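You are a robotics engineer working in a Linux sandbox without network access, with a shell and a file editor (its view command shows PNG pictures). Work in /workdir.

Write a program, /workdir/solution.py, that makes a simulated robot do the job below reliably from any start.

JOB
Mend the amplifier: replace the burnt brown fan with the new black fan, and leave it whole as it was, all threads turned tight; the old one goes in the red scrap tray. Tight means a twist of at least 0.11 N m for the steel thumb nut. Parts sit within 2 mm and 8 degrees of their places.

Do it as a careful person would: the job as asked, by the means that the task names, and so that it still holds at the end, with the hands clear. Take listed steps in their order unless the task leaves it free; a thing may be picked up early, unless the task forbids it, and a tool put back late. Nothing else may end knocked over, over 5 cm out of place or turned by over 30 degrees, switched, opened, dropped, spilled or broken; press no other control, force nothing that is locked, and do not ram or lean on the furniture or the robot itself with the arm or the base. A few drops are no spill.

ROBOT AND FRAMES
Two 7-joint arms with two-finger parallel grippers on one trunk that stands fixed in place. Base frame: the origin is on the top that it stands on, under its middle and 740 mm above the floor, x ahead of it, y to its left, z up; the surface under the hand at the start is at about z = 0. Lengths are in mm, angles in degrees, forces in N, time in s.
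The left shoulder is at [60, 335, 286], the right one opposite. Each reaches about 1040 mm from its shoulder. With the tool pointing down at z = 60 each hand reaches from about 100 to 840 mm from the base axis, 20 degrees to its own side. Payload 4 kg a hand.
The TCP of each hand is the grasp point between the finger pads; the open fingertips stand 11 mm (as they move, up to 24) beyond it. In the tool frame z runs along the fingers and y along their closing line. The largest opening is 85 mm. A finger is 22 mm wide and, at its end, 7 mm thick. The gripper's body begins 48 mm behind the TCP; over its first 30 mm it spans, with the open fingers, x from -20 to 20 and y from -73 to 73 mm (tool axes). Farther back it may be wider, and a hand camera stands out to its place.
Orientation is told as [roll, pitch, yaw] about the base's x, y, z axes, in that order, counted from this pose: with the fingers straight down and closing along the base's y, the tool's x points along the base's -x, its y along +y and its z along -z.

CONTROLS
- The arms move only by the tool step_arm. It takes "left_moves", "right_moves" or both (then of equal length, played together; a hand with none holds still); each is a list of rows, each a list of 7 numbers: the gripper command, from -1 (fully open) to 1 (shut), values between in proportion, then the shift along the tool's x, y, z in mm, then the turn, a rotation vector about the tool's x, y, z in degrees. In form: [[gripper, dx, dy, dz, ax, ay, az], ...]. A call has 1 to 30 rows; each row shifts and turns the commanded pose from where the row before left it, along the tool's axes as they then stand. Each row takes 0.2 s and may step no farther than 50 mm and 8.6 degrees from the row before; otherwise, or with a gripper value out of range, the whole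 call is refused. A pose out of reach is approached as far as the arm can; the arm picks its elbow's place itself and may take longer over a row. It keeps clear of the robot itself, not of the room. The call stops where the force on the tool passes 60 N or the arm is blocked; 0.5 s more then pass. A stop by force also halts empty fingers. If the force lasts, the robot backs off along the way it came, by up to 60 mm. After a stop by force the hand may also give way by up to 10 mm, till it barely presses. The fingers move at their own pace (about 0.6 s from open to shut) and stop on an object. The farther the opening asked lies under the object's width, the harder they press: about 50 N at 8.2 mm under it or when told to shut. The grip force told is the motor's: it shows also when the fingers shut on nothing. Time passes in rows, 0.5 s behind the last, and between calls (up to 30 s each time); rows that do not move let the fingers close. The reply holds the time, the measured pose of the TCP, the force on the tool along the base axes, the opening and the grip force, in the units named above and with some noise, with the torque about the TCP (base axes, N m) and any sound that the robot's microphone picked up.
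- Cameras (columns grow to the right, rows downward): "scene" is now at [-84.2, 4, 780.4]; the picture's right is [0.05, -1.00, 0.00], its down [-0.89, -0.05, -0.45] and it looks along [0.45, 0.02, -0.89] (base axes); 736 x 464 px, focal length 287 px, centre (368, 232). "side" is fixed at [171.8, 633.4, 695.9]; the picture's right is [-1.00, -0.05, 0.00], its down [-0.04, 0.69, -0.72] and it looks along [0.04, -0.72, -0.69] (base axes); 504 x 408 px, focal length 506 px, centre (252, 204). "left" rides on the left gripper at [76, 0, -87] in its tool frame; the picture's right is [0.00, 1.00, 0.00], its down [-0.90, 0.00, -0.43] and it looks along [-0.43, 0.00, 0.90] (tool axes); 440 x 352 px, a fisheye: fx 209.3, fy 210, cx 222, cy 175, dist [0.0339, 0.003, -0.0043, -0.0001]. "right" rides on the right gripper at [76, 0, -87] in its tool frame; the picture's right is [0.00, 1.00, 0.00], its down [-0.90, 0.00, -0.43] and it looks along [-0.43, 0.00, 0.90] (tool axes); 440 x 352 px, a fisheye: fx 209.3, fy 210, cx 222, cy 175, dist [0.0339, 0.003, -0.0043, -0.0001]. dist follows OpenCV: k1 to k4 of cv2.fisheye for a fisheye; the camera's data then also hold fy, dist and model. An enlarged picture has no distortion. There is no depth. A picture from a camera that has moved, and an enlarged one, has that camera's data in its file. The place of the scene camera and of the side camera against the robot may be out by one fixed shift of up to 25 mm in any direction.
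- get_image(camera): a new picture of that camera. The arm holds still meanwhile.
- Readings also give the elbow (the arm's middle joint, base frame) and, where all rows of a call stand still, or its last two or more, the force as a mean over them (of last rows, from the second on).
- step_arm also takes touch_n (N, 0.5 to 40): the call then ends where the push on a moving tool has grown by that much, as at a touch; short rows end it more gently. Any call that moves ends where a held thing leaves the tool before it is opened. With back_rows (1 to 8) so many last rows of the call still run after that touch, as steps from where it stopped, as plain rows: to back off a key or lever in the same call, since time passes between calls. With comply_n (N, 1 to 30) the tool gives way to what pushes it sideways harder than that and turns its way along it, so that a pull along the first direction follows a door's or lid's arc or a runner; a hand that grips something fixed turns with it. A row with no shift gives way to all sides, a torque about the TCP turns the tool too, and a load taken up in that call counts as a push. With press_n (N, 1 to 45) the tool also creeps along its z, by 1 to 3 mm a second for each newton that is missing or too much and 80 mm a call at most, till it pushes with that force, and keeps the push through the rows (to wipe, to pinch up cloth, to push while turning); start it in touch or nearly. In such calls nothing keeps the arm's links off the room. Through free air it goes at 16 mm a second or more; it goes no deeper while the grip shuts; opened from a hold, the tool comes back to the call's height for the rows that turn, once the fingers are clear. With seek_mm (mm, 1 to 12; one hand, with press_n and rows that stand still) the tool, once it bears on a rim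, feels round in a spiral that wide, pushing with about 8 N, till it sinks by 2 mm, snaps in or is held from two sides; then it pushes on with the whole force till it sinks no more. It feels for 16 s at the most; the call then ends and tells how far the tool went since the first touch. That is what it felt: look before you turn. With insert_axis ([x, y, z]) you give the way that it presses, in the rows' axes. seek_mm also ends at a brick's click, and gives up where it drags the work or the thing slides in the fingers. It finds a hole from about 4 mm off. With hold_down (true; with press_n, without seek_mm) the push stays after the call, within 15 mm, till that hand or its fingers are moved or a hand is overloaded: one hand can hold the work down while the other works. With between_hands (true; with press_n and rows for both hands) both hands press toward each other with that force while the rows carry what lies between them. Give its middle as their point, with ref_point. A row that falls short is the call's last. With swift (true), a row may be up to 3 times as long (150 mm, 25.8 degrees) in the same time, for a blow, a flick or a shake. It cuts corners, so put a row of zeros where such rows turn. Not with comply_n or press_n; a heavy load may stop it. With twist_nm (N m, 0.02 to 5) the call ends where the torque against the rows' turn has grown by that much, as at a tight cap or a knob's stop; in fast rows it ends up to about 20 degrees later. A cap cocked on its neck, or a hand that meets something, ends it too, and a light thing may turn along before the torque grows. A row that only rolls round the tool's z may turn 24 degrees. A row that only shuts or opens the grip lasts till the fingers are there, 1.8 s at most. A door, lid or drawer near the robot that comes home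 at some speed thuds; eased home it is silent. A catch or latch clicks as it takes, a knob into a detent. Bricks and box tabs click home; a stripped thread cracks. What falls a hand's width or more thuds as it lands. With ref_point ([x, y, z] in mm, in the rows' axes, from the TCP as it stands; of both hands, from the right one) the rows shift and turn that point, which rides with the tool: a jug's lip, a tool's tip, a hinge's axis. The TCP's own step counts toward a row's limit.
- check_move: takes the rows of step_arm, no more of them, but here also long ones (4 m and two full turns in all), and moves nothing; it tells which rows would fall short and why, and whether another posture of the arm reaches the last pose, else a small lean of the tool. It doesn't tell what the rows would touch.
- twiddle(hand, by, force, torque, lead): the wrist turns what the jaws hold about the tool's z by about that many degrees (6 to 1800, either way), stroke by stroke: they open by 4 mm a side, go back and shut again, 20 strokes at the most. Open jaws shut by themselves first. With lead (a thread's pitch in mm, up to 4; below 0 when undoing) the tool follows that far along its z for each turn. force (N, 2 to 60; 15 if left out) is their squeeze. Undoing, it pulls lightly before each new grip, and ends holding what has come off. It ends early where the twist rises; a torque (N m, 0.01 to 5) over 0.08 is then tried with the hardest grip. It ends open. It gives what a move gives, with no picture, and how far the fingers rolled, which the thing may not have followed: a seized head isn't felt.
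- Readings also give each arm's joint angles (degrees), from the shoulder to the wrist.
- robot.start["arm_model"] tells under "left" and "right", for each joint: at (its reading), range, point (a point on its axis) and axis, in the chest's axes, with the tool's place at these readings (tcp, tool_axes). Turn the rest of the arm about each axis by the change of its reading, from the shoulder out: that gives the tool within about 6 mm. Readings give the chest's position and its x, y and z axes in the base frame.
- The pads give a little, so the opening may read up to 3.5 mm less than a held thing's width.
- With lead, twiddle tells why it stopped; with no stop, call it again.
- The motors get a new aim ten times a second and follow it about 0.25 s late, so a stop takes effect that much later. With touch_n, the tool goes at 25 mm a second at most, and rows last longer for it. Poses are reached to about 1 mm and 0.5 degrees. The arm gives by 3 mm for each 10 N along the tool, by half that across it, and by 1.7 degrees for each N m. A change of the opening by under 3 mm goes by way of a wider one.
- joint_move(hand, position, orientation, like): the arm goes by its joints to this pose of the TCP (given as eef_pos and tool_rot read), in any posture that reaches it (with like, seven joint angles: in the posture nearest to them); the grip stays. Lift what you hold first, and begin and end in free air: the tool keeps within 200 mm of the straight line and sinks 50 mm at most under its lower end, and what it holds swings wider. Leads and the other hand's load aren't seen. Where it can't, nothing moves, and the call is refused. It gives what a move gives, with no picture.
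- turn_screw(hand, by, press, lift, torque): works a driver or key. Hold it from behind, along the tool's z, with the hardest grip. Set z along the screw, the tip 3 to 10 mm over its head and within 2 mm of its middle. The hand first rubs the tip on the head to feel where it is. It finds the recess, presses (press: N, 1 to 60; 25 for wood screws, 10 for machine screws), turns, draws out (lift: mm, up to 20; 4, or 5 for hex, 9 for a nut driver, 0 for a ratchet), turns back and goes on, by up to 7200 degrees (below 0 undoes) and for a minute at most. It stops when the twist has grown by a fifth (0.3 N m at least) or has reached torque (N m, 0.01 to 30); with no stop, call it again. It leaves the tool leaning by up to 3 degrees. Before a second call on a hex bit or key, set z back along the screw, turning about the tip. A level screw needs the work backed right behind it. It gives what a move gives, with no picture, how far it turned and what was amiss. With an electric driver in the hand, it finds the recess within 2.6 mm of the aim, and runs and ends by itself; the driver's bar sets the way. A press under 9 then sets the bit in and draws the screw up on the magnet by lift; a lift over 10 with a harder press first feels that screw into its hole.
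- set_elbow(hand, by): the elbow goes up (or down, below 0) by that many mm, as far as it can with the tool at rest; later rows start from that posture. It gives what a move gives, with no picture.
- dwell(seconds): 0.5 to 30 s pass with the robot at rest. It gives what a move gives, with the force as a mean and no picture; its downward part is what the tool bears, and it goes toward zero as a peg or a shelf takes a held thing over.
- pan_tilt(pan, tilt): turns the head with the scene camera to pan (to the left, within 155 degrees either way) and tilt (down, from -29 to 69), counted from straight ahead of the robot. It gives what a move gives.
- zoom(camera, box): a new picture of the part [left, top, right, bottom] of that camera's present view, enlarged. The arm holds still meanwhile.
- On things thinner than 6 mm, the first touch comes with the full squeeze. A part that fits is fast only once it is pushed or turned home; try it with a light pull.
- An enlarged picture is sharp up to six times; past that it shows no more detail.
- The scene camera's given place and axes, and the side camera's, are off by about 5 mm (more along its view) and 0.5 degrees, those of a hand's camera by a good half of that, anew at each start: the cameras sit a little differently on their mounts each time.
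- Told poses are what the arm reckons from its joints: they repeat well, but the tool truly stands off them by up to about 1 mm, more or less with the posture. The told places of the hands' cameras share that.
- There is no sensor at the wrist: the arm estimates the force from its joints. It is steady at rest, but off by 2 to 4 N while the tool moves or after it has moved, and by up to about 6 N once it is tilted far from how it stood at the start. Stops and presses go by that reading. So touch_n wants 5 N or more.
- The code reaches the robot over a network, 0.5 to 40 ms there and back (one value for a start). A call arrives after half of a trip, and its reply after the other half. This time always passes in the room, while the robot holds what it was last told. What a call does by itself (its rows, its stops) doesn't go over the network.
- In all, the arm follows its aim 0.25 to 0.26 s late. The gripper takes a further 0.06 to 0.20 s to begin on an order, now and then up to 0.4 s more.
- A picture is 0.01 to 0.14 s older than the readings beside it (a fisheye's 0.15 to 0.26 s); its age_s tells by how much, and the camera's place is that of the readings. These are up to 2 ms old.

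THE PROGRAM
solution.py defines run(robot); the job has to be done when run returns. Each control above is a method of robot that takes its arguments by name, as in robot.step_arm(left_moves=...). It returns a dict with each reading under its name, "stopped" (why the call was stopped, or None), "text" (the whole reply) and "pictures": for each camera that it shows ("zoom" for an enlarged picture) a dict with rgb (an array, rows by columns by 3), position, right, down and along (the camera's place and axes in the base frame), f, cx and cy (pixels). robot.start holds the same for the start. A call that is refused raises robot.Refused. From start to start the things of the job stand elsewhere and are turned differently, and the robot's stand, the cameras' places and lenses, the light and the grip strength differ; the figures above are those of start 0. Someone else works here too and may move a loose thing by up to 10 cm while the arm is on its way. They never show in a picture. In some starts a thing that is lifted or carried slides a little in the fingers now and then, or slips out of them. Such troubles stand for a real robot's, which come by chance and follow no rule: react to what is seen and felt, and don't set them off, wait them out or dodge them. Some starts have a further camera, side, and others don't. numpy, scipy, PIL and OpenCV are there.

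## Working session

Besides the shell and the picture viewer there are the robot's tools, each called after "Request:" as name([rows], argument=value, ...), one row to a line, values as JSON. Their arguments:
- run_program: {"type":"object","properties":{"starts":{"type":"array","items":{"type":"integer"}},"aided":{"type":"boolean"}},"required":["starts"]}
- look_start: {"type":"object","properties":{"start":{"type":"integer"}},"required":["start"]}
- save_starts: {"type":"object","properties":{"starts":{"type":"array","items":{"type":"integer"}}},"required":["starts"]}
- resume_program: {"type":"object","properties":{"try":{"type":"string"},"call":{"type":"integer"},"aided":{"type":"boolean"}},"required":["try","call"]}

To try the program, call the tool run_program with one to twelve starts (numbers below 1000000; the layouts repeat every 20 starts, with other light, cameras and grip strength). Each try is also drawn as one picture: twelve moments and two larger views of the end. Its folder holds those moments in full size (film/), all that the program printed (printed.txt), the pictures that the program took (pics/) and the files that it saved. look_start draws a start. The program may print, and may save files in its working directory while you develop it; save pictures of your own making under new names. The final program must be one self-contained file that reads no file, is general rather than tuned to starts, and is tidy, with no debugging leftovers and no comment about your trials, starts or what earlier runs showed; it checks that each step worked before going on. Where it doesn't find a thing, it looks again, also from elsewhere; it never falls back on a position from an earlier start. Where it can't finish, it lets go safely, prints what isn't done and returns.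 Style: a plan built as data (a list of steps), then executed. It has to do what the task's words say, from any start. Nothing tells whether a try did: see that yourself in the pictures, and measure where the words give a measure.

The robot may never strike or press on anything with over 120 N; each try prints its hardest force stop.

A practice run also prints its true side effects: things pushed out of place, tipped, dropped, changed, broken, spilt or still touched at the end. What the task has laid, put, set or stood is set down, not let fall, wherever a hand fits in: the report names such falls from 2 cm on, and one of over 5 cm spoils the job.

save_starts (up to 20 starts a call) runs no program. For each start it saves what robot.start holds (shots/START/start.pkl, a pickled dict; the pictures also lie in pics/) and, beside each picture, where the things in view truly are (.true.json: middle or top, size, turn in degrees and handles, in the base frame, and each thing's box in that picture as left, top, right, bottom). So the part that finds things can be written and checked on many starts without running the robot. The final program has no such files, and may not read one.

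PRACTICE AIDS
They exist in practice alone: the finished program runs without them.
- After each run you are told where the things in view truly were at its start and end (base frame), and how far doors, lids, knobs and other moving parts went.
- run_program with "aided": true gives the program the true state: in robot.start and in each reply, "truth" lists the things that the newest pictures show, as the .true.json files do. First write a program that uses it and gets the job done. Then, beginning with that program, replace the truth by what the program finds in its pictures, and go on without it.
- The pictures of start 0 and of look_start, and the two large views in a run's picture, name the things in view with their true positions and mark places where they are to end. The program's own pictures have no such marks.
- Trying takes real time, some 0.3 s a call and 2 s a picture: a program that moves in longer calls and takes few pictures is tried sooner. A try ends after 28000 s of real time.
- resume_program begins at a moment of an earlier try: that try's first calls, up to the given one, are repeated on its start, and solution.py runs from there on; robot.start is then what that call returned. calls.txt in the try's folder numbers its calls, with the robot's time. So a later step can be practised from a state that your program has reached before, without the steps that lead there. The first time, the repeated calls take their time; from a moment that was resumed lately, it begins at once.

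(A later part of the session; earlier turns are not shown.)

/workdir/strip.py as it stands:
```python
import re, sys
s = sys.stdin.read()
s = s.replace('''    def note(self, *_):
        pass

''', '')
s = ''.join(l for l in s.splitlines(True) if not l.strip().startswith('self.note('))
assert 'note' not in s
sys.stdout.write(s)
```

```bash
cd /workdir; ls; wc -l src/*.py; cat build.sh; cat tail.py
```

```text
__pycache__
base.py
build.sh
dev.py
e1.py
e2.py
e3.py
e4.py
e5.py
e6.py
e7.py
e8.py
e9.py
mont.py
p1.py
p2.py
p3.py
pics
rect.py
runs
shots
show.sh
solution.py
src
start0
strip.py
sub.py
sum.sh
t1.py
t10.py
t11.py
t12.py
t2.py
t3.py
t4.py
t5.py
t6.py
t7.py
t8.py
t9.py
tab.py
tab2.py
tail.py
v
x1.py
x2.py
x3.py
x4.py
x5.py
x6.py
   71 src/a_geom.py
  271 src/b_view.py
  117 src/c_things.py
  235 src/d_hand.py
  724 src/e_job.py
   48 src/f_plan.py
 1466 total
#!/bin/bash
cd /workdir
if [ "$1" = final ]; then cat src/*.py | python3 strip.py > solution.py; else cat src/*.py tail.py > solution.py; fi
python3 -m py_compile solution.py && python3 -m pyflakes solution.py 2>/dev/null; wc -l solution.py; awk 'length>125' solution.py | wc -l


# ======== development tail (never in the final program)
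import pickle as _pk, time as _time
np.set_printoptions(precision=2, suppress=True, linewidth=220)
_LOG = []
_TRACE = open('trace.txt', 'w'); _print = print
def print(*a):
    _print(*a, file=_TRACE, flush=True)
    if str(a[0]).startswith(('Trying', 'Not done', 'The amp', 'Getting')) or globals().get('_ECHO'): _print(*a)
_NAMES = {"amplifier": ("amplifier heat sink", 2), "scrap tray": ("red scrap tray", 11), "old fan": ("burnt brown fan", 10), "new fan": ("new black fan", 10),
          "guard": ("grey fan guard", 4), "first nut": ("steel thumb nut", 9), "second nut": ("steel thumb nut", 9)}
class _Proxy:
    def __init__(s, robot):
        s._r = robot; s.truth = []; s.time = 0; s.calls = 0; s.last = None; s.start = robot.start; s.Refused = robot.Refused
    def __getattr__(s, n):
        f = getattr(s._r, n)
        def call(**k):
            r = f(**k); s.calls += 1
            s.time = r.get('time', s.time)
            if r.get('pictures'):
                s.truth = r.get('truth') or []; s.last = list(r['pictures'].values())[0]
            extra = [l for l in r['text'].split('\n') if l and not l.startswith(('right_', 'chest', 'head', 'left_', 'time', 'right joints allow', 'left joints allow'))]
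            if extra and n not in ('zoom', 'get_image') and not (n == 'check_move' and 'every row' in r['text']) and not (k.get('touch_n') and 'force on the tool' in extra[0] and len(extra) == 1):
                print('  #%d %.0fs %s: %s' % (s.calls, s.time, n, ' | '.join(extra)[:260]))
            return r
        return call
def _note(job, thing, *a):
    R = job.robot; head = '  #%d %.0fs %s' % (R.calls, R.time, thing)
    if isinstance(a[0], str):
        print(head, a[0], np.round(a[1], 2))
        return
    view, T, score = a
    name, up = _NAMES[thing.name]
    c = [t for t in R.truth if t['name'] == name and 'centre' in t]
    t = min(c, key=lambda t: np.linalg.norm(np.array(t['centre']) - (thing.position if T is None else T[:3, 3]))) if c else None
    s = head + (' HELD' if isinstance(thing.carrier, Hand) else '') + ' score %.2f' % score
    if T is not None:
        s += ' at %s yaw %.1f tilt %.1f' % (T[:3, 3], yaw_of(T), tilt_of(T))
        if isinstance(thing.carrier, Hand):
            d = inverse(thing.carrier.pose) @ T; s += ' inhand %s %s' % (d[:3, 3], lean_of(d)[:2])
        if t: s += ' ERR %s yaw %.1f (true tilt %s)' % (apply(T, (0, 0, -up)) - t['centre'], wrap(yaw_of(T) - t['yaw'], 90), t['tilt'])
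    print(s)
    _LOG.append(dict(name=thing.name, pic=R.last, mount=inverse(view.told) @ view.camera, told=view.told, hidden=view.hidden_by, expected=thing.pose, T=T, score=score, truth=t, call=R.calls,
                     held=thing.carrier.pose if isinstance(thing.carrier, Hand) else None))
Job.note = _note
_wide = Hand.wide_view
def _w(h):
    v = _wide(h); R = h.robot
    _LOG.append(dict(name='wide', pic=R.last, mount=inverse(v.told) @ v.camera, told=v.told, hidden=v.hidden_by, truths=R.truth, call=R.calls, held=None, T=None, truth=None, score=0))
    return v
Hand.wide_view = _w
_settle = Hand.settle
def _s(h, target):
    c = h.robot.calls; m0 = inverse(h.pose) @ target; _settle(h, target); m = inverse(h.pose) @ target
    if 0: print('     settle %d: %s %s -> %s %s j %s' % (h.robot.calls - c, m0[:3, 3], rotvec(m0[:3, :3]), m[:3, 3], rotvec(m[:3, :3]), h.reading[h.side + '_joint angles']))
Hand.settle = _s
_run = run
def _wrap(title, action):
    def go(job, *a):
        print('== %s  #%d %.0fs' % (title, job.robot.calls, job.robot.time))
        return action(job, *a)
    return go
PLAN[:] = [(s[0], _wrap(s[0], s[1]), *s[2:]) for s in PLAN]
def run(robot):
    t0 = _time.process_time(); P = _Proxy(robot)
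    try: _run(P)
    finally:
        _pk.dump(_LOG, open('log.pkl', 'wb')); print('cpu %.0f' % (_time.process_time() - t0))
```

```bash
cd /workdir; cat src/a_geom.py src/b_view.py
```

```text
from contextlib import suppress
from dataclasses import dataclass
from itertools import product

import numpy as np
import cv2
from scipy.ndimage import map_coordinates
from scipy.optimize import least_squares
from scipy.spatial.transform import Rotation

# ---------------------------------------------------------------- rigid poses (4 x 4, mm)

UP = np.array([0.0, 0.0, 1.0])
POINTING_DOWN = np.diag([-1.0, 1.0, -1.0])


def turn(rotvec):
    """Rotation matrix of a rotation vector given in degrees."""
    return cv2.Rodrigues(np.radians(np.asarray(rotvec, float)))[0]


def rotvec(R):
    return Rotation.from_matrix(R).as_rotvec(degrees=True)


def pose(p=(0, 0, 0), R=np.eye(3)):
    T = np.eye(4)
    T[:3, :3], T[:3, 3] = R, p
    return T


def level(p, yaw=0.0):
    return pose(p, turn([0, 0, yaw]))


def raised(T, by):
    return pose(T[:3, 3] + by * UP, T[:3, :3])


def inverse(T):
    return pose(-T[:3, :3].T @ T[:3, 3], T[:3, :3].T)


def apply(T, points):
    return np.asarray(points, float) @ T[:3, :3].T + T[:3, 3]


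def yaw_of(T):
    return np.degrees(np.arctan2(T[1, 0] - T[0, 1], T[0, 0] + T[1, 1]))


def lean_of(T):
    """The rotation vector that tips the vertical onto the frame's z."""
    return unit(np.cross(UP, T[:3, 2])) * tilt_of(T)


def tilt_of(T):
    return np.degrees(np.arccos(np.clip(T[2, 2], -1, 1)))


def wrap(angle, period=360.0):
    return (angle + period / 2) % period - period / 2


def unit(v):
    return v / np.maximum(np.linalg.norm(v, axis=-1, keepdims=True), 1e-9)


def apart(a, b):
    """Horizontal distance of two points."""
    return float(np.hypot(a[0] - b[0], a[1] - b[1]))


# ---------------------------------------------------------------- pictures

CHANNELS = {
    "light": lambda c: c.mean(2),
    "blue": lambda c: c[..., 2] - c[..., :2].max(2),
    "red": lambda c: c[..., 0] - c[..., 1:].max(2),
    "yellow": lambda c: c[..., :2].mean(2) - c[..., 2],
}
DARK = 25.0  # added to a brightness before it divides a contrast


class View:
    """A picture with its camera; `mount` corrects the camera's told place."""

    def __init__(self, picture, mount=np.eye(4), hidden_by=()):
        self.rgb = cv2.GaussianBlur(np.asarray(picture["rgb"], np.float32), (0, 0), 0.7)
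        axes = np.array([picture["right"], picture["down"], picture["along"]], float).T
        self.told = pose(picture["position"], Rotation.from_matrix(axes).as_matrix())
        self.camera = self.told @ mount
        self.eye = self.camera[:3, 3]
        self.focal = np.array([picture["f"], picture.get("fy", picture["f"])], float)
        self.centre = np.array([picture["cx"], picture["cy"]], float) - 0.5
        self.size = np.array(self.rgb.shape[1::-1])
        self.fisheye = picture["dist"] if picture.get("model") == "fisheye" else None
        self.hidden_by = list(hidden_by)
        self.channels = {name: make(self.rgb) for name, make in CHANNELS.items()}

    def project(self, points):
        c = (np.asarray(points, float) - self.eye) @ self.camera[:3, :3]
        if self.fisheye is None:
            flat = c[..., :2] / np.maximum(c[..., 2:], 1.0)
        else:
            angle = np.arctan2(np.linalg.norm(c[..., :2], axis=-1, keepdims=True), c[..., 2:])
            bent = angle * (1 + sum(k * angle ** (2 * i + 2) for i, k in enumerate(self.fisheye)))
            flat = unit(c[..., :2]) * np.where(angle < 1.05, bent, 9.0)
        return self.centre + self.focal * flat

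    def shows(self, pixels, margin=0.0):
        return ((pixels >= margin) & (pixels <= self.size - 1 - margin)).all(-1)

    def pixel_size(self, point):
        return np.linalg.norm(self.eye - point) / self.focal[0]

    def tint(self, points):
        """How warm the picture's colour is at these points, and how light against its bright parts."""
        rows_columns = self.project(points).T[::-1]
        rgb = np.median([map_coordinates(plane, rows_columns, order=1) for plane in self.rgb.transpose(2, 0, 1)], axis=1)
        return (rgb[0] - rgb[2]) / (rgb.mean() + 10), rgb.mean() / np.percentile(self.channels["light"], 80)

    def plan(self, middle, half, cell):
        """The picture laid out on the level plane through `middle`.

        Gives the cells' points, which of them are seen, their colours and each channel's relative slope.
        """
        ticks = np.arange(-np.ceil(half / cell), np.ceil(half / cell) + 1) * cell
        x, y = np.meshgrid(ticks, ticks)
        points = np.asarray(middle, float) + np.stack([x, y, 0 * x], -1)
        pixels = self.project(points).astype(np.float32)
        seen = self.shows(pixels) & ~blocked(self.eye, points.reshape(-1, 3), self.hidden_by).reshape(x.shape)
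        rgb = cv2.GaussianBlur(self.rgb, (0, 0), max(0.3, 0.5 * cell / self.pixel_size(middle)))
        rgb = cv2.remap(rgb, pixels, None, cv2.INTER_LINEAR, borderMode=cv2.BORDER_REPLICATE)
        light = cv2.GaussianBlur(rgb.mean(2), (0, 0), 1.0) + DARK
        slopes = {name: (cv2.Sobel(make(rgb), -1, 1, 0) + 1j * cv2.Sobel(make(rgb), -1, 0, 1)) * seen / (4 * light)
                  for name, make in CHANNELS.items()}
        return points, seen, rgb, slopes


def box_distance(points, box):
    """Distance of points from a box (pose, low corner, high corner); negative inside it."""
    T, low, high = box
    local = apply(inverse(T), points)
    beyond = np.maximum(low - local, local - high)
    return np.linalg.norm(np.maximum(beyond, 0), axis=-1) + np.minimum(beyond.max(-1), 0)


def blocked(eye, points, boxes):
    """Which points lie behind one of the boxes, seen from eye."""
    hidden = np.zeros(len(points), bool)
    for T, low, high in boxes:
        back = inverse(T)
        start = apply(back, points)
        ray = apply(back, eye) - start
        ray[np.abs(ray) < 1e-9] = 1e-9
        a, b = (np.asarray(low) - start) / ray, (np.asarray(high) - start) / ray
        enter, leave = np.minimum(a, b).max(1), np.maximum(a, b).min(1)
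        hidden |= (enter < leave) & (leave > 0) & (enter < 1)
    return hidden


# ---------------------------------------------------------------- finding edge models in pictures

class Edges:
    """Points along level edges of a part, with their outward directions.

    sign: how the channel changes going outward (0: either way).
    wall: the height of the wall below the edge; where that wall faces the camera, the
    outline is its foot (a wall of None hides the point there instead).
    """

    def __init__(self, outline, z, channel, sign, wall=0.0):
        points, outward = outline
        self.points = np.c_[points, np.full(len(points), float(z))]
        self.outward = np.c_[outward, np.zeros(len(points))]
        self.channel, self.sign, self.wall = channel, sign, wall

    def seen_from(self, eye):
        """Points, directions along the edge and directions across it, in the part's frame."""
        points = self.points.copy()
        facing = ((eye - points) * self.outward).sum(1) > 0
        keep = ~facing if self.wall is None else np.ones(len(points), bool)
        points[facing, 2] -= self.wall or 0.0
        return points[keep], np.cross(UP, self.outward[keep]), self.outward[keep]


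class Drum:
    """The outline of a cylinder about the part's z, and the rim of the end that faces the camera."""

    sign = 0

    def __init__(self, radius, top, bottom, channel):
        self.radius, self.ends, self.channel = radius, (top, bottom), channel
        self.outward = np.c_[circle(1.0, int(5 * radius))[1], np.zeros(int(5 * radius))]
        self.points = self.outward * radius + UP * bottom

    def seen_from(self, eye):
        pieces = []
        wall_faces = self.outward @ eye > self.radius
        for z, face in zip(self.ends, (UP, -UP)):
            outward = self.outward[wall_faces | ((eye[2] - z) * face[2] > 0)]
            across = unit(outward - np.outer(outward @ unit(eye), unit(eye)))
            pieces.append((outward * self.radius + UP * z, np.cross(UP, outward), across))
        if np.hypot(*eye[:2]) > 2 * self.radius:
            heights = np.linspace(*self.ends, 8)[1:-1]
            for side in (-1, 1):
                angle = np.arctan2(eye[1], eye[0]) + side * np.arccos(self.radius / np.hypot(*eye[:2]))
                outward = np.tile([np.cos(angle), np.sin(angle), 0.0], (len(heights), 1))
                pieces.append((outward * self.radius + np.outer(heights, UP), 0 * outward + UP, outward))
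        return joined(pieces)


def circle(radius, count, centre=(0, 0), inward=False, bars=0.0):
    angle = (np.arange(count) + 0.5) * 2 * np.pi / count
    outward = np.c_[np.cos(angle), np.sin(angle)]
    keep = np.abs(outward * radius).min(1) >= bars
    return (outward * radius + centre)[keep], (-outward if inward else outward)[keep]


def rectangle(half_x, half_y, corner, pitch=2.5):
    points, outward = [], []
    for axis, (across, along) in enumerate([(half_x, half_y), (half_y, half_x)]):
        for side in (-1, 1):
            for t in np.linspace(corner - along, along - corner, int(2 * (along - corner) / pitch) + 1):
                points.append(np.roll([side * across, t], axis))
                outward.append(np.roll([side, 0.0], axis))
    return np.array(points), np.array(outward)


def joined(outlines):
    return tuple(np.concatenate(part) for part in zip(*outlines))


def search(view, model, turns, middle, radius, count=1, own=()):
    """The poses around `middle`, at its height, at which the model's edges best match the picture.

    turns: the orientations to try; own: boxes in the model's frame that hide parts of it.
    Gives (merit, pose) pairs, the best first.
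    """
    middle = np.asarray(middle, float)
    cell = max(1.0, 0.8 * view.pixel_size(middle))
    extent = max(np.linalg.norm(edges.points, axis=1).max() for edges in model) + 20
    points, seen, _, slopes = view.plan(middle, radius + extent, cell)
    fields = {}
    for channel, signed in {(edges.channel, edges.sign != 0) for edges in model}:
        slope = slopes[channel] / (np.abs(slopes[channel]) + 0.08)
        slope = slope if signed else slope ** 2 / (np.abs(slope) + 1e-9)
        fields[channel, signed] = np.fft.fft2(slope)
    ray = view.eye - middle
    best, which = np.full(seen.shape, -1.0), np.zeros(seen.shape, int)
    for i, R in enumerate(turns):
        stencils, total = {key: np.zeros(seen.shape, complex) for key in fields}, 0
        for edges in model:
            seen_edges = edges.seen_from(ray @ R)
            local, along, across = (v[~blocked(ray @ R, seen_edges[0], own)] @ R.T for v in seen_edges)
            flat = local + (local - ray) * local[:, 2:] / (ray[2] - local[:, 2:])
            along, across = (v - np.outer(v[:, 2] / ray[2], ray) for v in (along, across))
            normal = 1j * (along[:, 0] + 1j * along[:, 1])
            normal *= np.sign((normal.conj() * (across[:, 0] + 1j * across[:, 1])).real) / (np.abs(normal) + 1e-9)
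            column, row = np.round(flat[:, :2] / cell).astype(int).T
            np.add.at(stencils[edges.channel, edges.sign != 0], (row, column),
                      normal * edges.sign if edges.sign else normal ** 2)
            total += len(local)
        merit = np.fft.ifft2(sum(fields[key] * np.fft.fft2(stencils[key]).conj() for key in fields)).real / total
        which[merit > best], best = i, np.maximum(best, merit)
    best[np.linalg.norm(points - middle, axis=-1) > radius] = -1
    found = []
    for _ in range(count):
        at = np.unravel_index(best.argmax(), best.shape)
        if best[at] > 0:
            found.append((float(best[at]), pose(points[at], turns[which[at]])))
        best[np.linalg.norm(points - points[at], axis=-1) < 0.5 * extent] = -1
    return found


def match_edges(view, model, T, reach, boxes):
    """For each visible model point: the point, the picture's normal, and where the edge really is."""
    found, expected = [np.zeros((0, 8))], 0
    eye = apply(inverse(T), view.eye)
    for edges in model:
        local, along, across = edges.seen_from(eye)
        points = apply(T, local)
        pixels = view.project(points)
        along, across = (view.project(apply(T, local + 0.1 * v)) - pixels for v in (along, across))
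        normal = unit(np.c_[along[:, 1], -along[:, 0]])
        per_mm = 10 * (normal * across).sum(1)
        normal *= np.sign(per_mm)[:, None]
        keep = view.shows(pixels, 3) & ~blocked(view.eye, points, boxes) & (np.abs(per_mm) > 0.05)
        if not keep.any():
            continue
        local, pixels, normal, per_mm = local[keep], pixels[keep], normal[keep], np.abs(per_mm[keep])
        expected += len(local)
        span = max(2.0, reach * float(np.median(per_mm)))
        steps = np.arange(-np.ceil(span) - 1.5, np.ceil(span) + 1.6, 0.5)
        side = np.c_[-normal[:, 1], normal[:, 0]]
        at = (pixels[:, None, None] + steps[:, None, None] * normal[:, None, None]
              + np.array([-1.5, 0, 1.5])[:, None] * side[:, None, None])
        profile, light = (map_coordinates(view.channels[name], [at[..., 1], at[..., 0]], order=1, mode="nearest")
                          .mean(2) for name in (edges.channel, "light"))
        slope = (profile[:, 4:] - profile[:, :-4]) / (light.mean(1, keepdims=True) + DARK)
        slope = slope * edges.sign if edges.sign else np.abs(slope)
        steps = steps[2:-2]
        peak = (slope[:, 1:-1] >= slope[:, :-2]) & (slope[:, 1:-1] >= slope[:, 2:])
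        merit = np.sqrt(np.maximum(slope[:, 1:-1], 0)) * peak * np.exp(-0.5 * (steps[1:-1] / span) ** 2)
        best = merit.argmax(1) + 1
        rows = np.arange(len(best))
        before, top, after = slope[rows, best - 1], slope[rows, best], slope[rows, best + 1]
        shift = steps[best] + 0.25 * (before - after) / np.minimum(before - 2 * top + after, -1e-9)
        good = (merit.max(1) > 0) & (top > 0.03)
        target = (pixels * normal).sum(1) + shift
        found.append(np.c_[local, normal, target, per_mm, np.minimum(top / 0.15, 1.0)][good])
    return np.concatenate(found), expected


def fit(view, model, guess, slack, own=(), tolerance=0.3):
    """Pose that lays the model's edges on those in the view, and the share of edges that agree.

    slack: how far the pose may be expected to lie from the guess (mm, then degrees, base axes).
    own: boxes in the model's frame that hide parts of it; tolerance: of an edge that agrees (mm).
    """
    def posed(q):
        return pose(guess[:3, 3] + q[:3], turn(q[3:]) @ guess[:3, :3])

    def misses(q):
        return ((view.project(apply(posed(q), m[:, :3])) * m[:, 3:5]).sum(1) - m[:, 5]) / m[:, 6]

    q, prior = np.zeros(6), np.diag(1.0 / np.square(slack))
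    for reach in np.maximum((3, 2, 1.2, 0.7, 0.5), 1.5 * tolerance):
        T = posed(q)
        m, expected = match_edges(view, model, T, reach, view.hidden_by + [(T @ B, *size) for B, *size in own])
        if len(m) < 12:
            return guess, 0.0
        miss = misses(q)
        slopes = np.stack([(misses(q + 0.01 * d) - miss) / 0.01 for d in np.eye(6)], 1)
        step = np.zeros(6)
        for scale in np.array([1.0, 0.6, 0.4, 0.3, 0.25]) * reach:
            weight = m[:, 7] / (1 + ((miss + slopes @ step) / scale) ** 2) ** 2 / reach ** 2
            step = -np.linalg.solve((slopes.T * weight) @ slopes + prior,
                                    (slopes.T * weight) @ miss + prior @ q)
        q = q + step
    return posed(q), float((np.abs(misses(q)) < tolerance).sum() / max(expected, 40))
```

```bash
cd /workdir; cat src/c_things.py
```

```text
# ---------------------------------------------------------------- the things of the job

LOOSE_HOLD = (3, 3, 3, 4, 4, 4)


@dataclass(eq=False)
class Shape:
    """How a kind of thing looks and is held. Its frame lies in the middle of its top face."""
    edges: list
    solids: list            # boxes (low corner, high corner) that it fills
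    height: float
    radius: float           # of its outline, seen from above
    symmetry: float         # the turn that leaves it looking the same (0: round)
    agree: float            # the share of its edges that a picture has to confirm
    width: float = 0.0      # between the pads
    depth: float = 0.0      # of the fingertips under its top face
    room: float = 0.0       # the free ground that it and the fingers need around its middle
    slack: tuple = (8, 8, 8, 10, 10, 10)  # how freely a picture may shift (mm) and turn (degrees) it
    held_slack: tuple = LOOSE_HOLD        # the same in the fingers, once they have centred it
    tolerance: float = 0.3  # how far an edge in a picture may lie from the model's
    leans: int = 0          # how far aslant it may lie
    tinted: object = None   # tells it by its frame's warmth and lightness from things with like edges
    held: list = None       # the edges that show how it sits in the fingers, if they are others
    hints: tuple = ()       # further edges that help to find it, but don't always show

    @property
    def flat(self):
        return self.width > 2 * self.height

    def turns(self, R):
        """The orientations to try for a thing that leans like R."""
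        return [R @ turn([0, 0, yaw - self.symmetry / 2]) for yaw in np.arange(0, self.symmetry or 1, 6)]


HOLES = [(20, -20), (-20, 20), (20, 20), (-20, -20)]
STUDS, STUD_HEIGHT = HOLES[:2], 35.0
PITCH, THREAD_TURN = 0.7, 2170.0  # mm a turn; degrees from the thread's start to the nut's seat

SQUARE = rectangle(25, 25, 4)
BORES = joined([circle(2.4, 10, hole) for hole in HOLES])
FRAME = np.array([(s * x, t * y, 0) for s in (-1, 1) for t in (-1, 1) for x, y in ((22.5, 15), (15, 22.5))])
FAN_EDGES = [Edges(circle(23.4, 60), 0, "light", 1), Edges(BORES, 0, "light", 1)]
RINGS = [(3.9, 6.1), (9.35, 11.55), (14.85, 17.05), (19.85, 22.0), (23.35,)]

AMPLIFIER = Shape(
    [Edges(rectangle(34, 39, 4), 0, "blue", -1, 2.0),
     Edges(circle(23, 60, inward=True), 0, "blue", -1, None),
     Edges(joined([circle(3.5, 12, hole) for hole in HOLES[2:]]), 0, "blue", 1)],
    [((-38, -62, -38), (38, 62, -16)), ((-34, -39, -16), (34, 39, -0.5))]
    + [((x - 2, y - 2, 0), (x + 2, y + 2, STUD_HEIGHT)) for x, y in STUDS],
    height=38, radius=52, symmetry=180, agree=0.7)
TRAY = Shape(
    [Edges(rectangle(50, 50, 10), 0, "red", -1, None)],
    [((-50, -50, -22), (50, 50, 0))],
    height=22, radius=65, symmetry=90, agree=0.5, leans=9)
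NEW_FAN = Shape(
    FAN_EDGES + [Edges(circle(9.1, 48), 0, "light", -1), Edges(SQUARE, 0, "light", 0, 20)],
    [((-25, -25, -19.5), (25, 25, -0.5))],
    height=20, radius=34, symmetry=90, agree=0.6, width=50, depth=17, room=50, leans=45,
    tinted=lambda warmth, light: warmth < 0.25 and light < 0.55)
OLD_FAN = Shape(
    FAN_EDGES + [Edges(circle(9.0, 48), -0.5, "red", 1), Edges(SQUARE, 0, "light", 0, 20)],
    [((-25, -25, -19.5), (25, 25, -0.5))],
    height=20, radius=34, symmetry=90, agree=0.6, width=50, depth=17, room=50, leans=45,
    tinted=lambda warmth, light: warmth > 0.25)
GUARD = Shape(
    [Edges(circle(r, 12 + 4 * int(r / 3), inward=not outer, bars=2), 0, "light", -1)
     for ring in RINGS for outer, r in enumerate(ring)]
    + [Edges(BORES, 0, "light", 1), Edges(SQUARE, 0, "light", 0)],
    [((-25, -25, -7.5), (25, 25, -0.5))],
    height=8, radius=34, symmetry=90, agree=0.7, width=50, depth=7.6, room=48, leans=45)
NUT = Shape(
    [Edges(circle(8.3, 40), -1, "light", 0)],
    [((-9, -9, -17.5), (9, 9, 0))],
    height=18, radius=12, symmetry=0, agree=0.7, width=17.5, depth=16.5, room=36,
    slack=(4, 4, 0.3, 0.3, 0.3, 0.1), held_slack=(0.15, 0.15, 3, 3, 3, 0.1), tolerance=0.5,
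    held=[Drum(8.5, -1, -11.5, "light")], hints=(Edges(circle(8.6, 40), -1, "yellow", 1),))


class Thing:
    """A thing and what is known of its pose: on its own, or relative to what carries it."""

    def __init__(self, name, shape, seat=None):
        self.name, self.shape = name, shape
        self.seat = seat  # its place in the whole amplifier
        self.carrier = self.relative = None
        self.not_at = []  # places where the fingers have looked for it in vain
        self.not_by = []  # grasps at which they met something else

    def __str__(self):
        return self.name

    @property
    def pose(self):
        return self.relative if self.carrier is None else self.carrier.pose @ self.relative

    @property
    def position(self):
        return self.pose[:3, 3]

    @property
    def loose(self):
        return self.carrier is None and self.relative is not None

    @property
    def boxes(self):
        return [] if self.relative is None else [(self.pose, *solid) for solid in self.shape.solids]

    def place(self, T, carrier=None):
        self.carrier, self.relative = carrier, T if carrier is None else inverse(carrier.pose) @ T

    def like_before(self, T):
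        """Of the poses that look the same as T, the one turned least from the known pose."""
        turned = yaw_of(inverse(self.pose) @ T)
        return T @ level((0, 0, 0), (wrap(turned, self.shape.symmetry) if self.shape.symmetry else 0) - turned)
```

```bash
cd /workdir; cat src/d_hand.py
```

```text
# ---------------------------------------------------------------- a hand

class Trouble(Exception):
    """Something didn't go as it should; the step may be tried again."""


class OutOfReach(Trouble):
    """The arm can't get to a place; nothing has moved."""


FULLY_OPEN = 85.0
REACH = (250.0, 700.0)  # horizontal distance from the shoulder, with the fingers down
SPIN_LIMIT = 130.0      # of the wrist's roll from the middle of its range; farther, the elbow swings out
TOUCH = 6.0             # N


def fingertip(gap):
    """How far the fingertips stand beyond the TCP at this opening."""
    return float(np.interp(gap, [0, 10, 18, 26, 38, 50, 58, 72, 85], [24, 24.4, 24.3, 24, 22.8, 21, 19.2, 15.6, 11]))


def hand_outline(gap):
    """Points on the outside of the fingers, the gripper's body and its camera."""
    profile = [(11, 0, 0), (11, 3.5, 0), (11, 7, 0), (11, 10.5, 3.5), (11, 14, 7), (12, 17, 20), (13, 20, 32), (18, 38, 45)]
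    fingers = [(x * wide, side * (gap / 2 + out), up - fingertip(gap))
               for wide, out, up in profile for x in np.linspace(-1, 1, 7) for side in (-1, 1)]
    body = [(x, y, 48) for x in (-20, 0, 20) for y in np.linspace(-73, 73, 13)]
    camera = [(x, y, 74) for x in (-100, -80, -60, -40) for y in (-18, 0, 18)]
    return np.array(fingers + body + camera)


class Hand:
    """One arm. Its frame lies at the TCP with z up the fingers, y along their closing line
    and the camera on the side of -x, so that it is level while the fingers point down."""

    def __init__(self, robot, side):
        self.robot, self.side, self.reading = robot, side, robot.start
        self.outward = 1 if side == "left" else -1
        self.shoulder = np.add(robot.start["chest position"], robot.start["arm_model"][side]["point"][1])
        self.opening = FULLY_OPEN
        self.load = None
        self.mount = None
        self.lens = View(robot.start["pictures"][side])
        self.lens_place = inverse(self.pose) @ self.lens.told

    @property
    def pose(self):
        angles = self.reading[self.side + "_tool_rot"]
        return pose(self.reading[self.side + "_eef_pos"], Rotation.from_euler("xyz", angles, degrees=True).as_matrix())

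    @property
    def position(self):
        return self.pose[:3, 3]

    @property
    def gap(self):
        return self.reading[self.side + "_finger_gap"]

    @property
    def boxes(self):
        """What of the hand can hide things from its camera."""
        half, tip = self.gap / 2, fingertip(self.gap)
        solids = [((-38, -75, 45), (38, 75, 200))]
        for wide, out, low, high in ((12, 15, -1, 40), (20, 42, 30, 75)):
            solids += [((-wide, half - 1, low - tip), (wide, half + out, high - tip)),
                       ((-wide, -half - out, low - tip), (wide, 1 - half, high - tip))]
        return [(self.pose, *solid) for solid in solids]

    # -- where the arm can go

    def reaches(self, point):
        other_shoulder = self.shoulder * (1, -1, 1)
        return REACH[0] <= apart(point, self.shoulder) <= REACH[1] and apart(point, other_shoulder) > 120

    def bearing(self, point):
        return np.degrees(np.arctan2(point[1] - self.shoulder[1], point[0] - self.shoulder[0]))

    def spin_at(self, T):
        """The wrist's roll at this pose: 0 with the camera on the side away from the shoulder."""
        return wrap(yaw_of(T) - self.bearing(T[:3, 3]) - 180)

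    @property
    def spin(self):
        """The wrist's present roll; the last joint tells which way round it is wound."""
        joint = -self.outward * self.reading[self.side + "_joint angles"][6]
        return joint + wrap(self.spin_at(self.pose) - joint)

    def at(self, point, spin):
        return level(point, self.bearing(point) + 180 + spin)

    def can_travel(self, target, height):
        """Asks the robot whether the arm would get to the target by way of that height."""
        up = raised(self.pose, max(0.0, height - self.position[2]))
        rolled = [up @ level((0, 0, 0), roll) for roll in np.linspace(0, self.spin_at(target) - self.spin, 4)]
        rows = self.rows_along([self.pose, *rolled, raised(target, max(0.0, height - target[2, 3])), target])
        return "fall short" not in self.robot.check_move(**{self.side + "_moves": rows})["text"]

    # -- moving

    def row(self, shift=(0, 0, 0), rotation=(0, 0, 0), opening=None):
        grip = 1 - 2 * (self.opening if opening is None else opening) / FULLY_OPEN
        return [float(v) for v in (grip, *POINTING_DOWN @ shift, *POINTING_DOWN @ rotation)]

    def roll_rows(self, angle, rise=0.0):
        count = int(np.ceil(abs(angle) / 19.5))
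        return [self.row((0, 0, rise / count), (0, 0, angle / count))] * count if count else []

    def rows_along(self, way):
        steps = [inverse(a) @ b for a, b in zip(way, way[1:])]
        return [self.row(step[:3, 3], rotvec(step[:3, :3])) for step in steps]

    def rows_to(self, target, pace):
        start = self.pose
        shift, lean = target[:3, 3] - start[:3, 3], lean_of(target) - lean_of(start)
        roll = wrap(yaw_of(target) - yaw_of(start))
        count = int(max(np.linalg.norm(shift) / pace, (abs(roll) + np.linalg.norm(lean)) / 8.4)) + 1
        return self.rows_along([pose(start[:3, 3] + s * shift,
                                     turn(lean_of(start) + s * lean) @ turn([0, 0, yaw_of(start) + s * roll]))
                                for s in np.linspace(0, 1, count + 1)])

    def send(self, rows, **options):
        """Plays the rows; tells whether a stop cut them short."""
        for first in range(0, len(rows), 30):
            self.reading = self.robot.step_arm(**{self.side + "_moves": rows[first:first + 30]}, **options)
            self.check_load()
            if self.reading["stopped"]:
                return True
        return False

    def check_load(self):
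        if self.load and self.gap < min(self.load.shape.width, self.load.shape.height) - 4:
            thing, self.load = self.load, None
            thing.place(thing.pose)
            raise Trouble(f"the {thing} slipped out of the fingers")

    def move(self, target, pace=40.0):
        """A straight move through free air."""
        if self.send(self.rows_to(target, pace) + [self.row()]):
            raise Trouble(f"the {self.side} hand was stopped on its way")
        miss = inverse(self.pose) @ target
        if np.linalg.norm(miss[:3, 3]) > 8 or np.linalg.norm(rotvec(miss[:3, :3])) > 6:
            raise Trouble(f"the {self.side} hand didn't get where it should")

    def settle(self, target):
        """Takes out what a move has left of the way."""
        for _ in range(2):
            miss = inverse(self.pose) @ target
            if np.hypot(*apply(miss, -20 * UP)[:2]) < 0.5 and np.linalg.norm(rotvec(miss[:3, :3])) < 0.5:
                break
            self.move(target)

    def feel(self, target, pace=2.0, force=TOUCH):
        """A slow straight move; tells whether it ended at a touch.

        The arm's sense of force wavers, so a touch counts once it is felt again at the same place.
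        """
        touch = None
        while self.send(self.rows_to(target, pace), touch_n=force):
            if touch is not None and np.linalg.norm(self.position - touch) < 1:
                return True
            touch = self.position
        return False

    def touch_down(self, target, clear, pace):
        """From `clear` mm right over the target down by feel; tells the height of the touch."""
        self.settle(raised(target, clear))
        if not self.feel(raised(target, -7), pace):
            raise Trouble(f"the {self.load} found nothing to stand on")
        return self.position[2]

    def roll_to(self, spin):
        self.send([self.row()] + self.roll_rows(spin - self.spin))

    def lift_elbow(self):
        self.reading = self.robot.set_elbow(hand=self.side, by=300)

    def rise(self, height, pace=30.0):
        if self.position[2] < height - 3:
            self.move(raised(self.pose, height - self.position[2]), pace)

    def travel(self, target, height):
        """Up to that height, across, and down to the target: the last of the way down by feel."""
        self.rise(height)
        across = raised(target, max(0.0, height - target[2, 3]))
        if abs(self.spin_at(across) - self.spin) > 50:
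            self.roll_to(self.spin_at(across))
        self.move(across, 30.0 if self.load else 45.0)
        drop = across[2, 3] - target[2, 3]
        if drop > 50:
            self.move(raised(target, 35), 20.0)
        if drop > 1 and self.feel(target, 5.0, TOUCH + 4):
            raise Trouble(f"the {self.side} hand met something on its way down")

    def swing_to(self, point, spin):
        """A move by the joints that ends with the elbow up and forward, far from the joints' ends."""
        T = self.at(point, spin)
        like = [-self.outward * self.bearing(point), 20, 0, 90, 0, 70, -self.outward * spin]
        self.reading = self.robot.joint_move(hand=self.side, position=[float(v) for v in point],
                                             orientation=[0.0, 0.0, float(yaw_of(T))], like=[float(v) for v in like])
        if self.reading["stopped"]:
            raise Trouble(f"the {self.side} arm was stopped on its way")

    # -- gripping

    def open(self, opening):
        if self.load:
            self.load.place(self.load.pose)
        self.opening, self.load = min(opening, FULLY_OPEN), None
        self.send([self.row()])

    def shut(self, width):
        """Closes the fingers; tells whether they hold something of that width."""
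        self.opening = 0.0
        self.send([self.row()] * 2)
        return abs(self.gap - width) < 3

    # -- looking

    def view(self, picture):
        """The picture, with its camera placed by the hand's own reading."""
        picture = {**picture, "position": apply(self.pose, self.lens_place[:3, 3])}
        return View(picture, np.eye(4) if self.mount is None else self.mount, self.boxes)

    def wide_view(self):
        return self.view(self.robot.get_image(camera=self.side)["pictures"][self.side])

    def close_view(self, point, radius):
        self.lens.camera = self.pose @ self.lens_place
        self.lens.eye = self.lens.camera[:3, 3]
        half = np.clip(radius / self.lens.pixel_size(point), 36, 150)
        middle = np.clip(self.lens.project(point), half, self.lens.size - half)
        box = [int(v) for v in (*(middle - half), *(middle + half))]
        return self.view(self.robot.zoom(camera=self.side, box=box)["pictures"]["zoom"])
```

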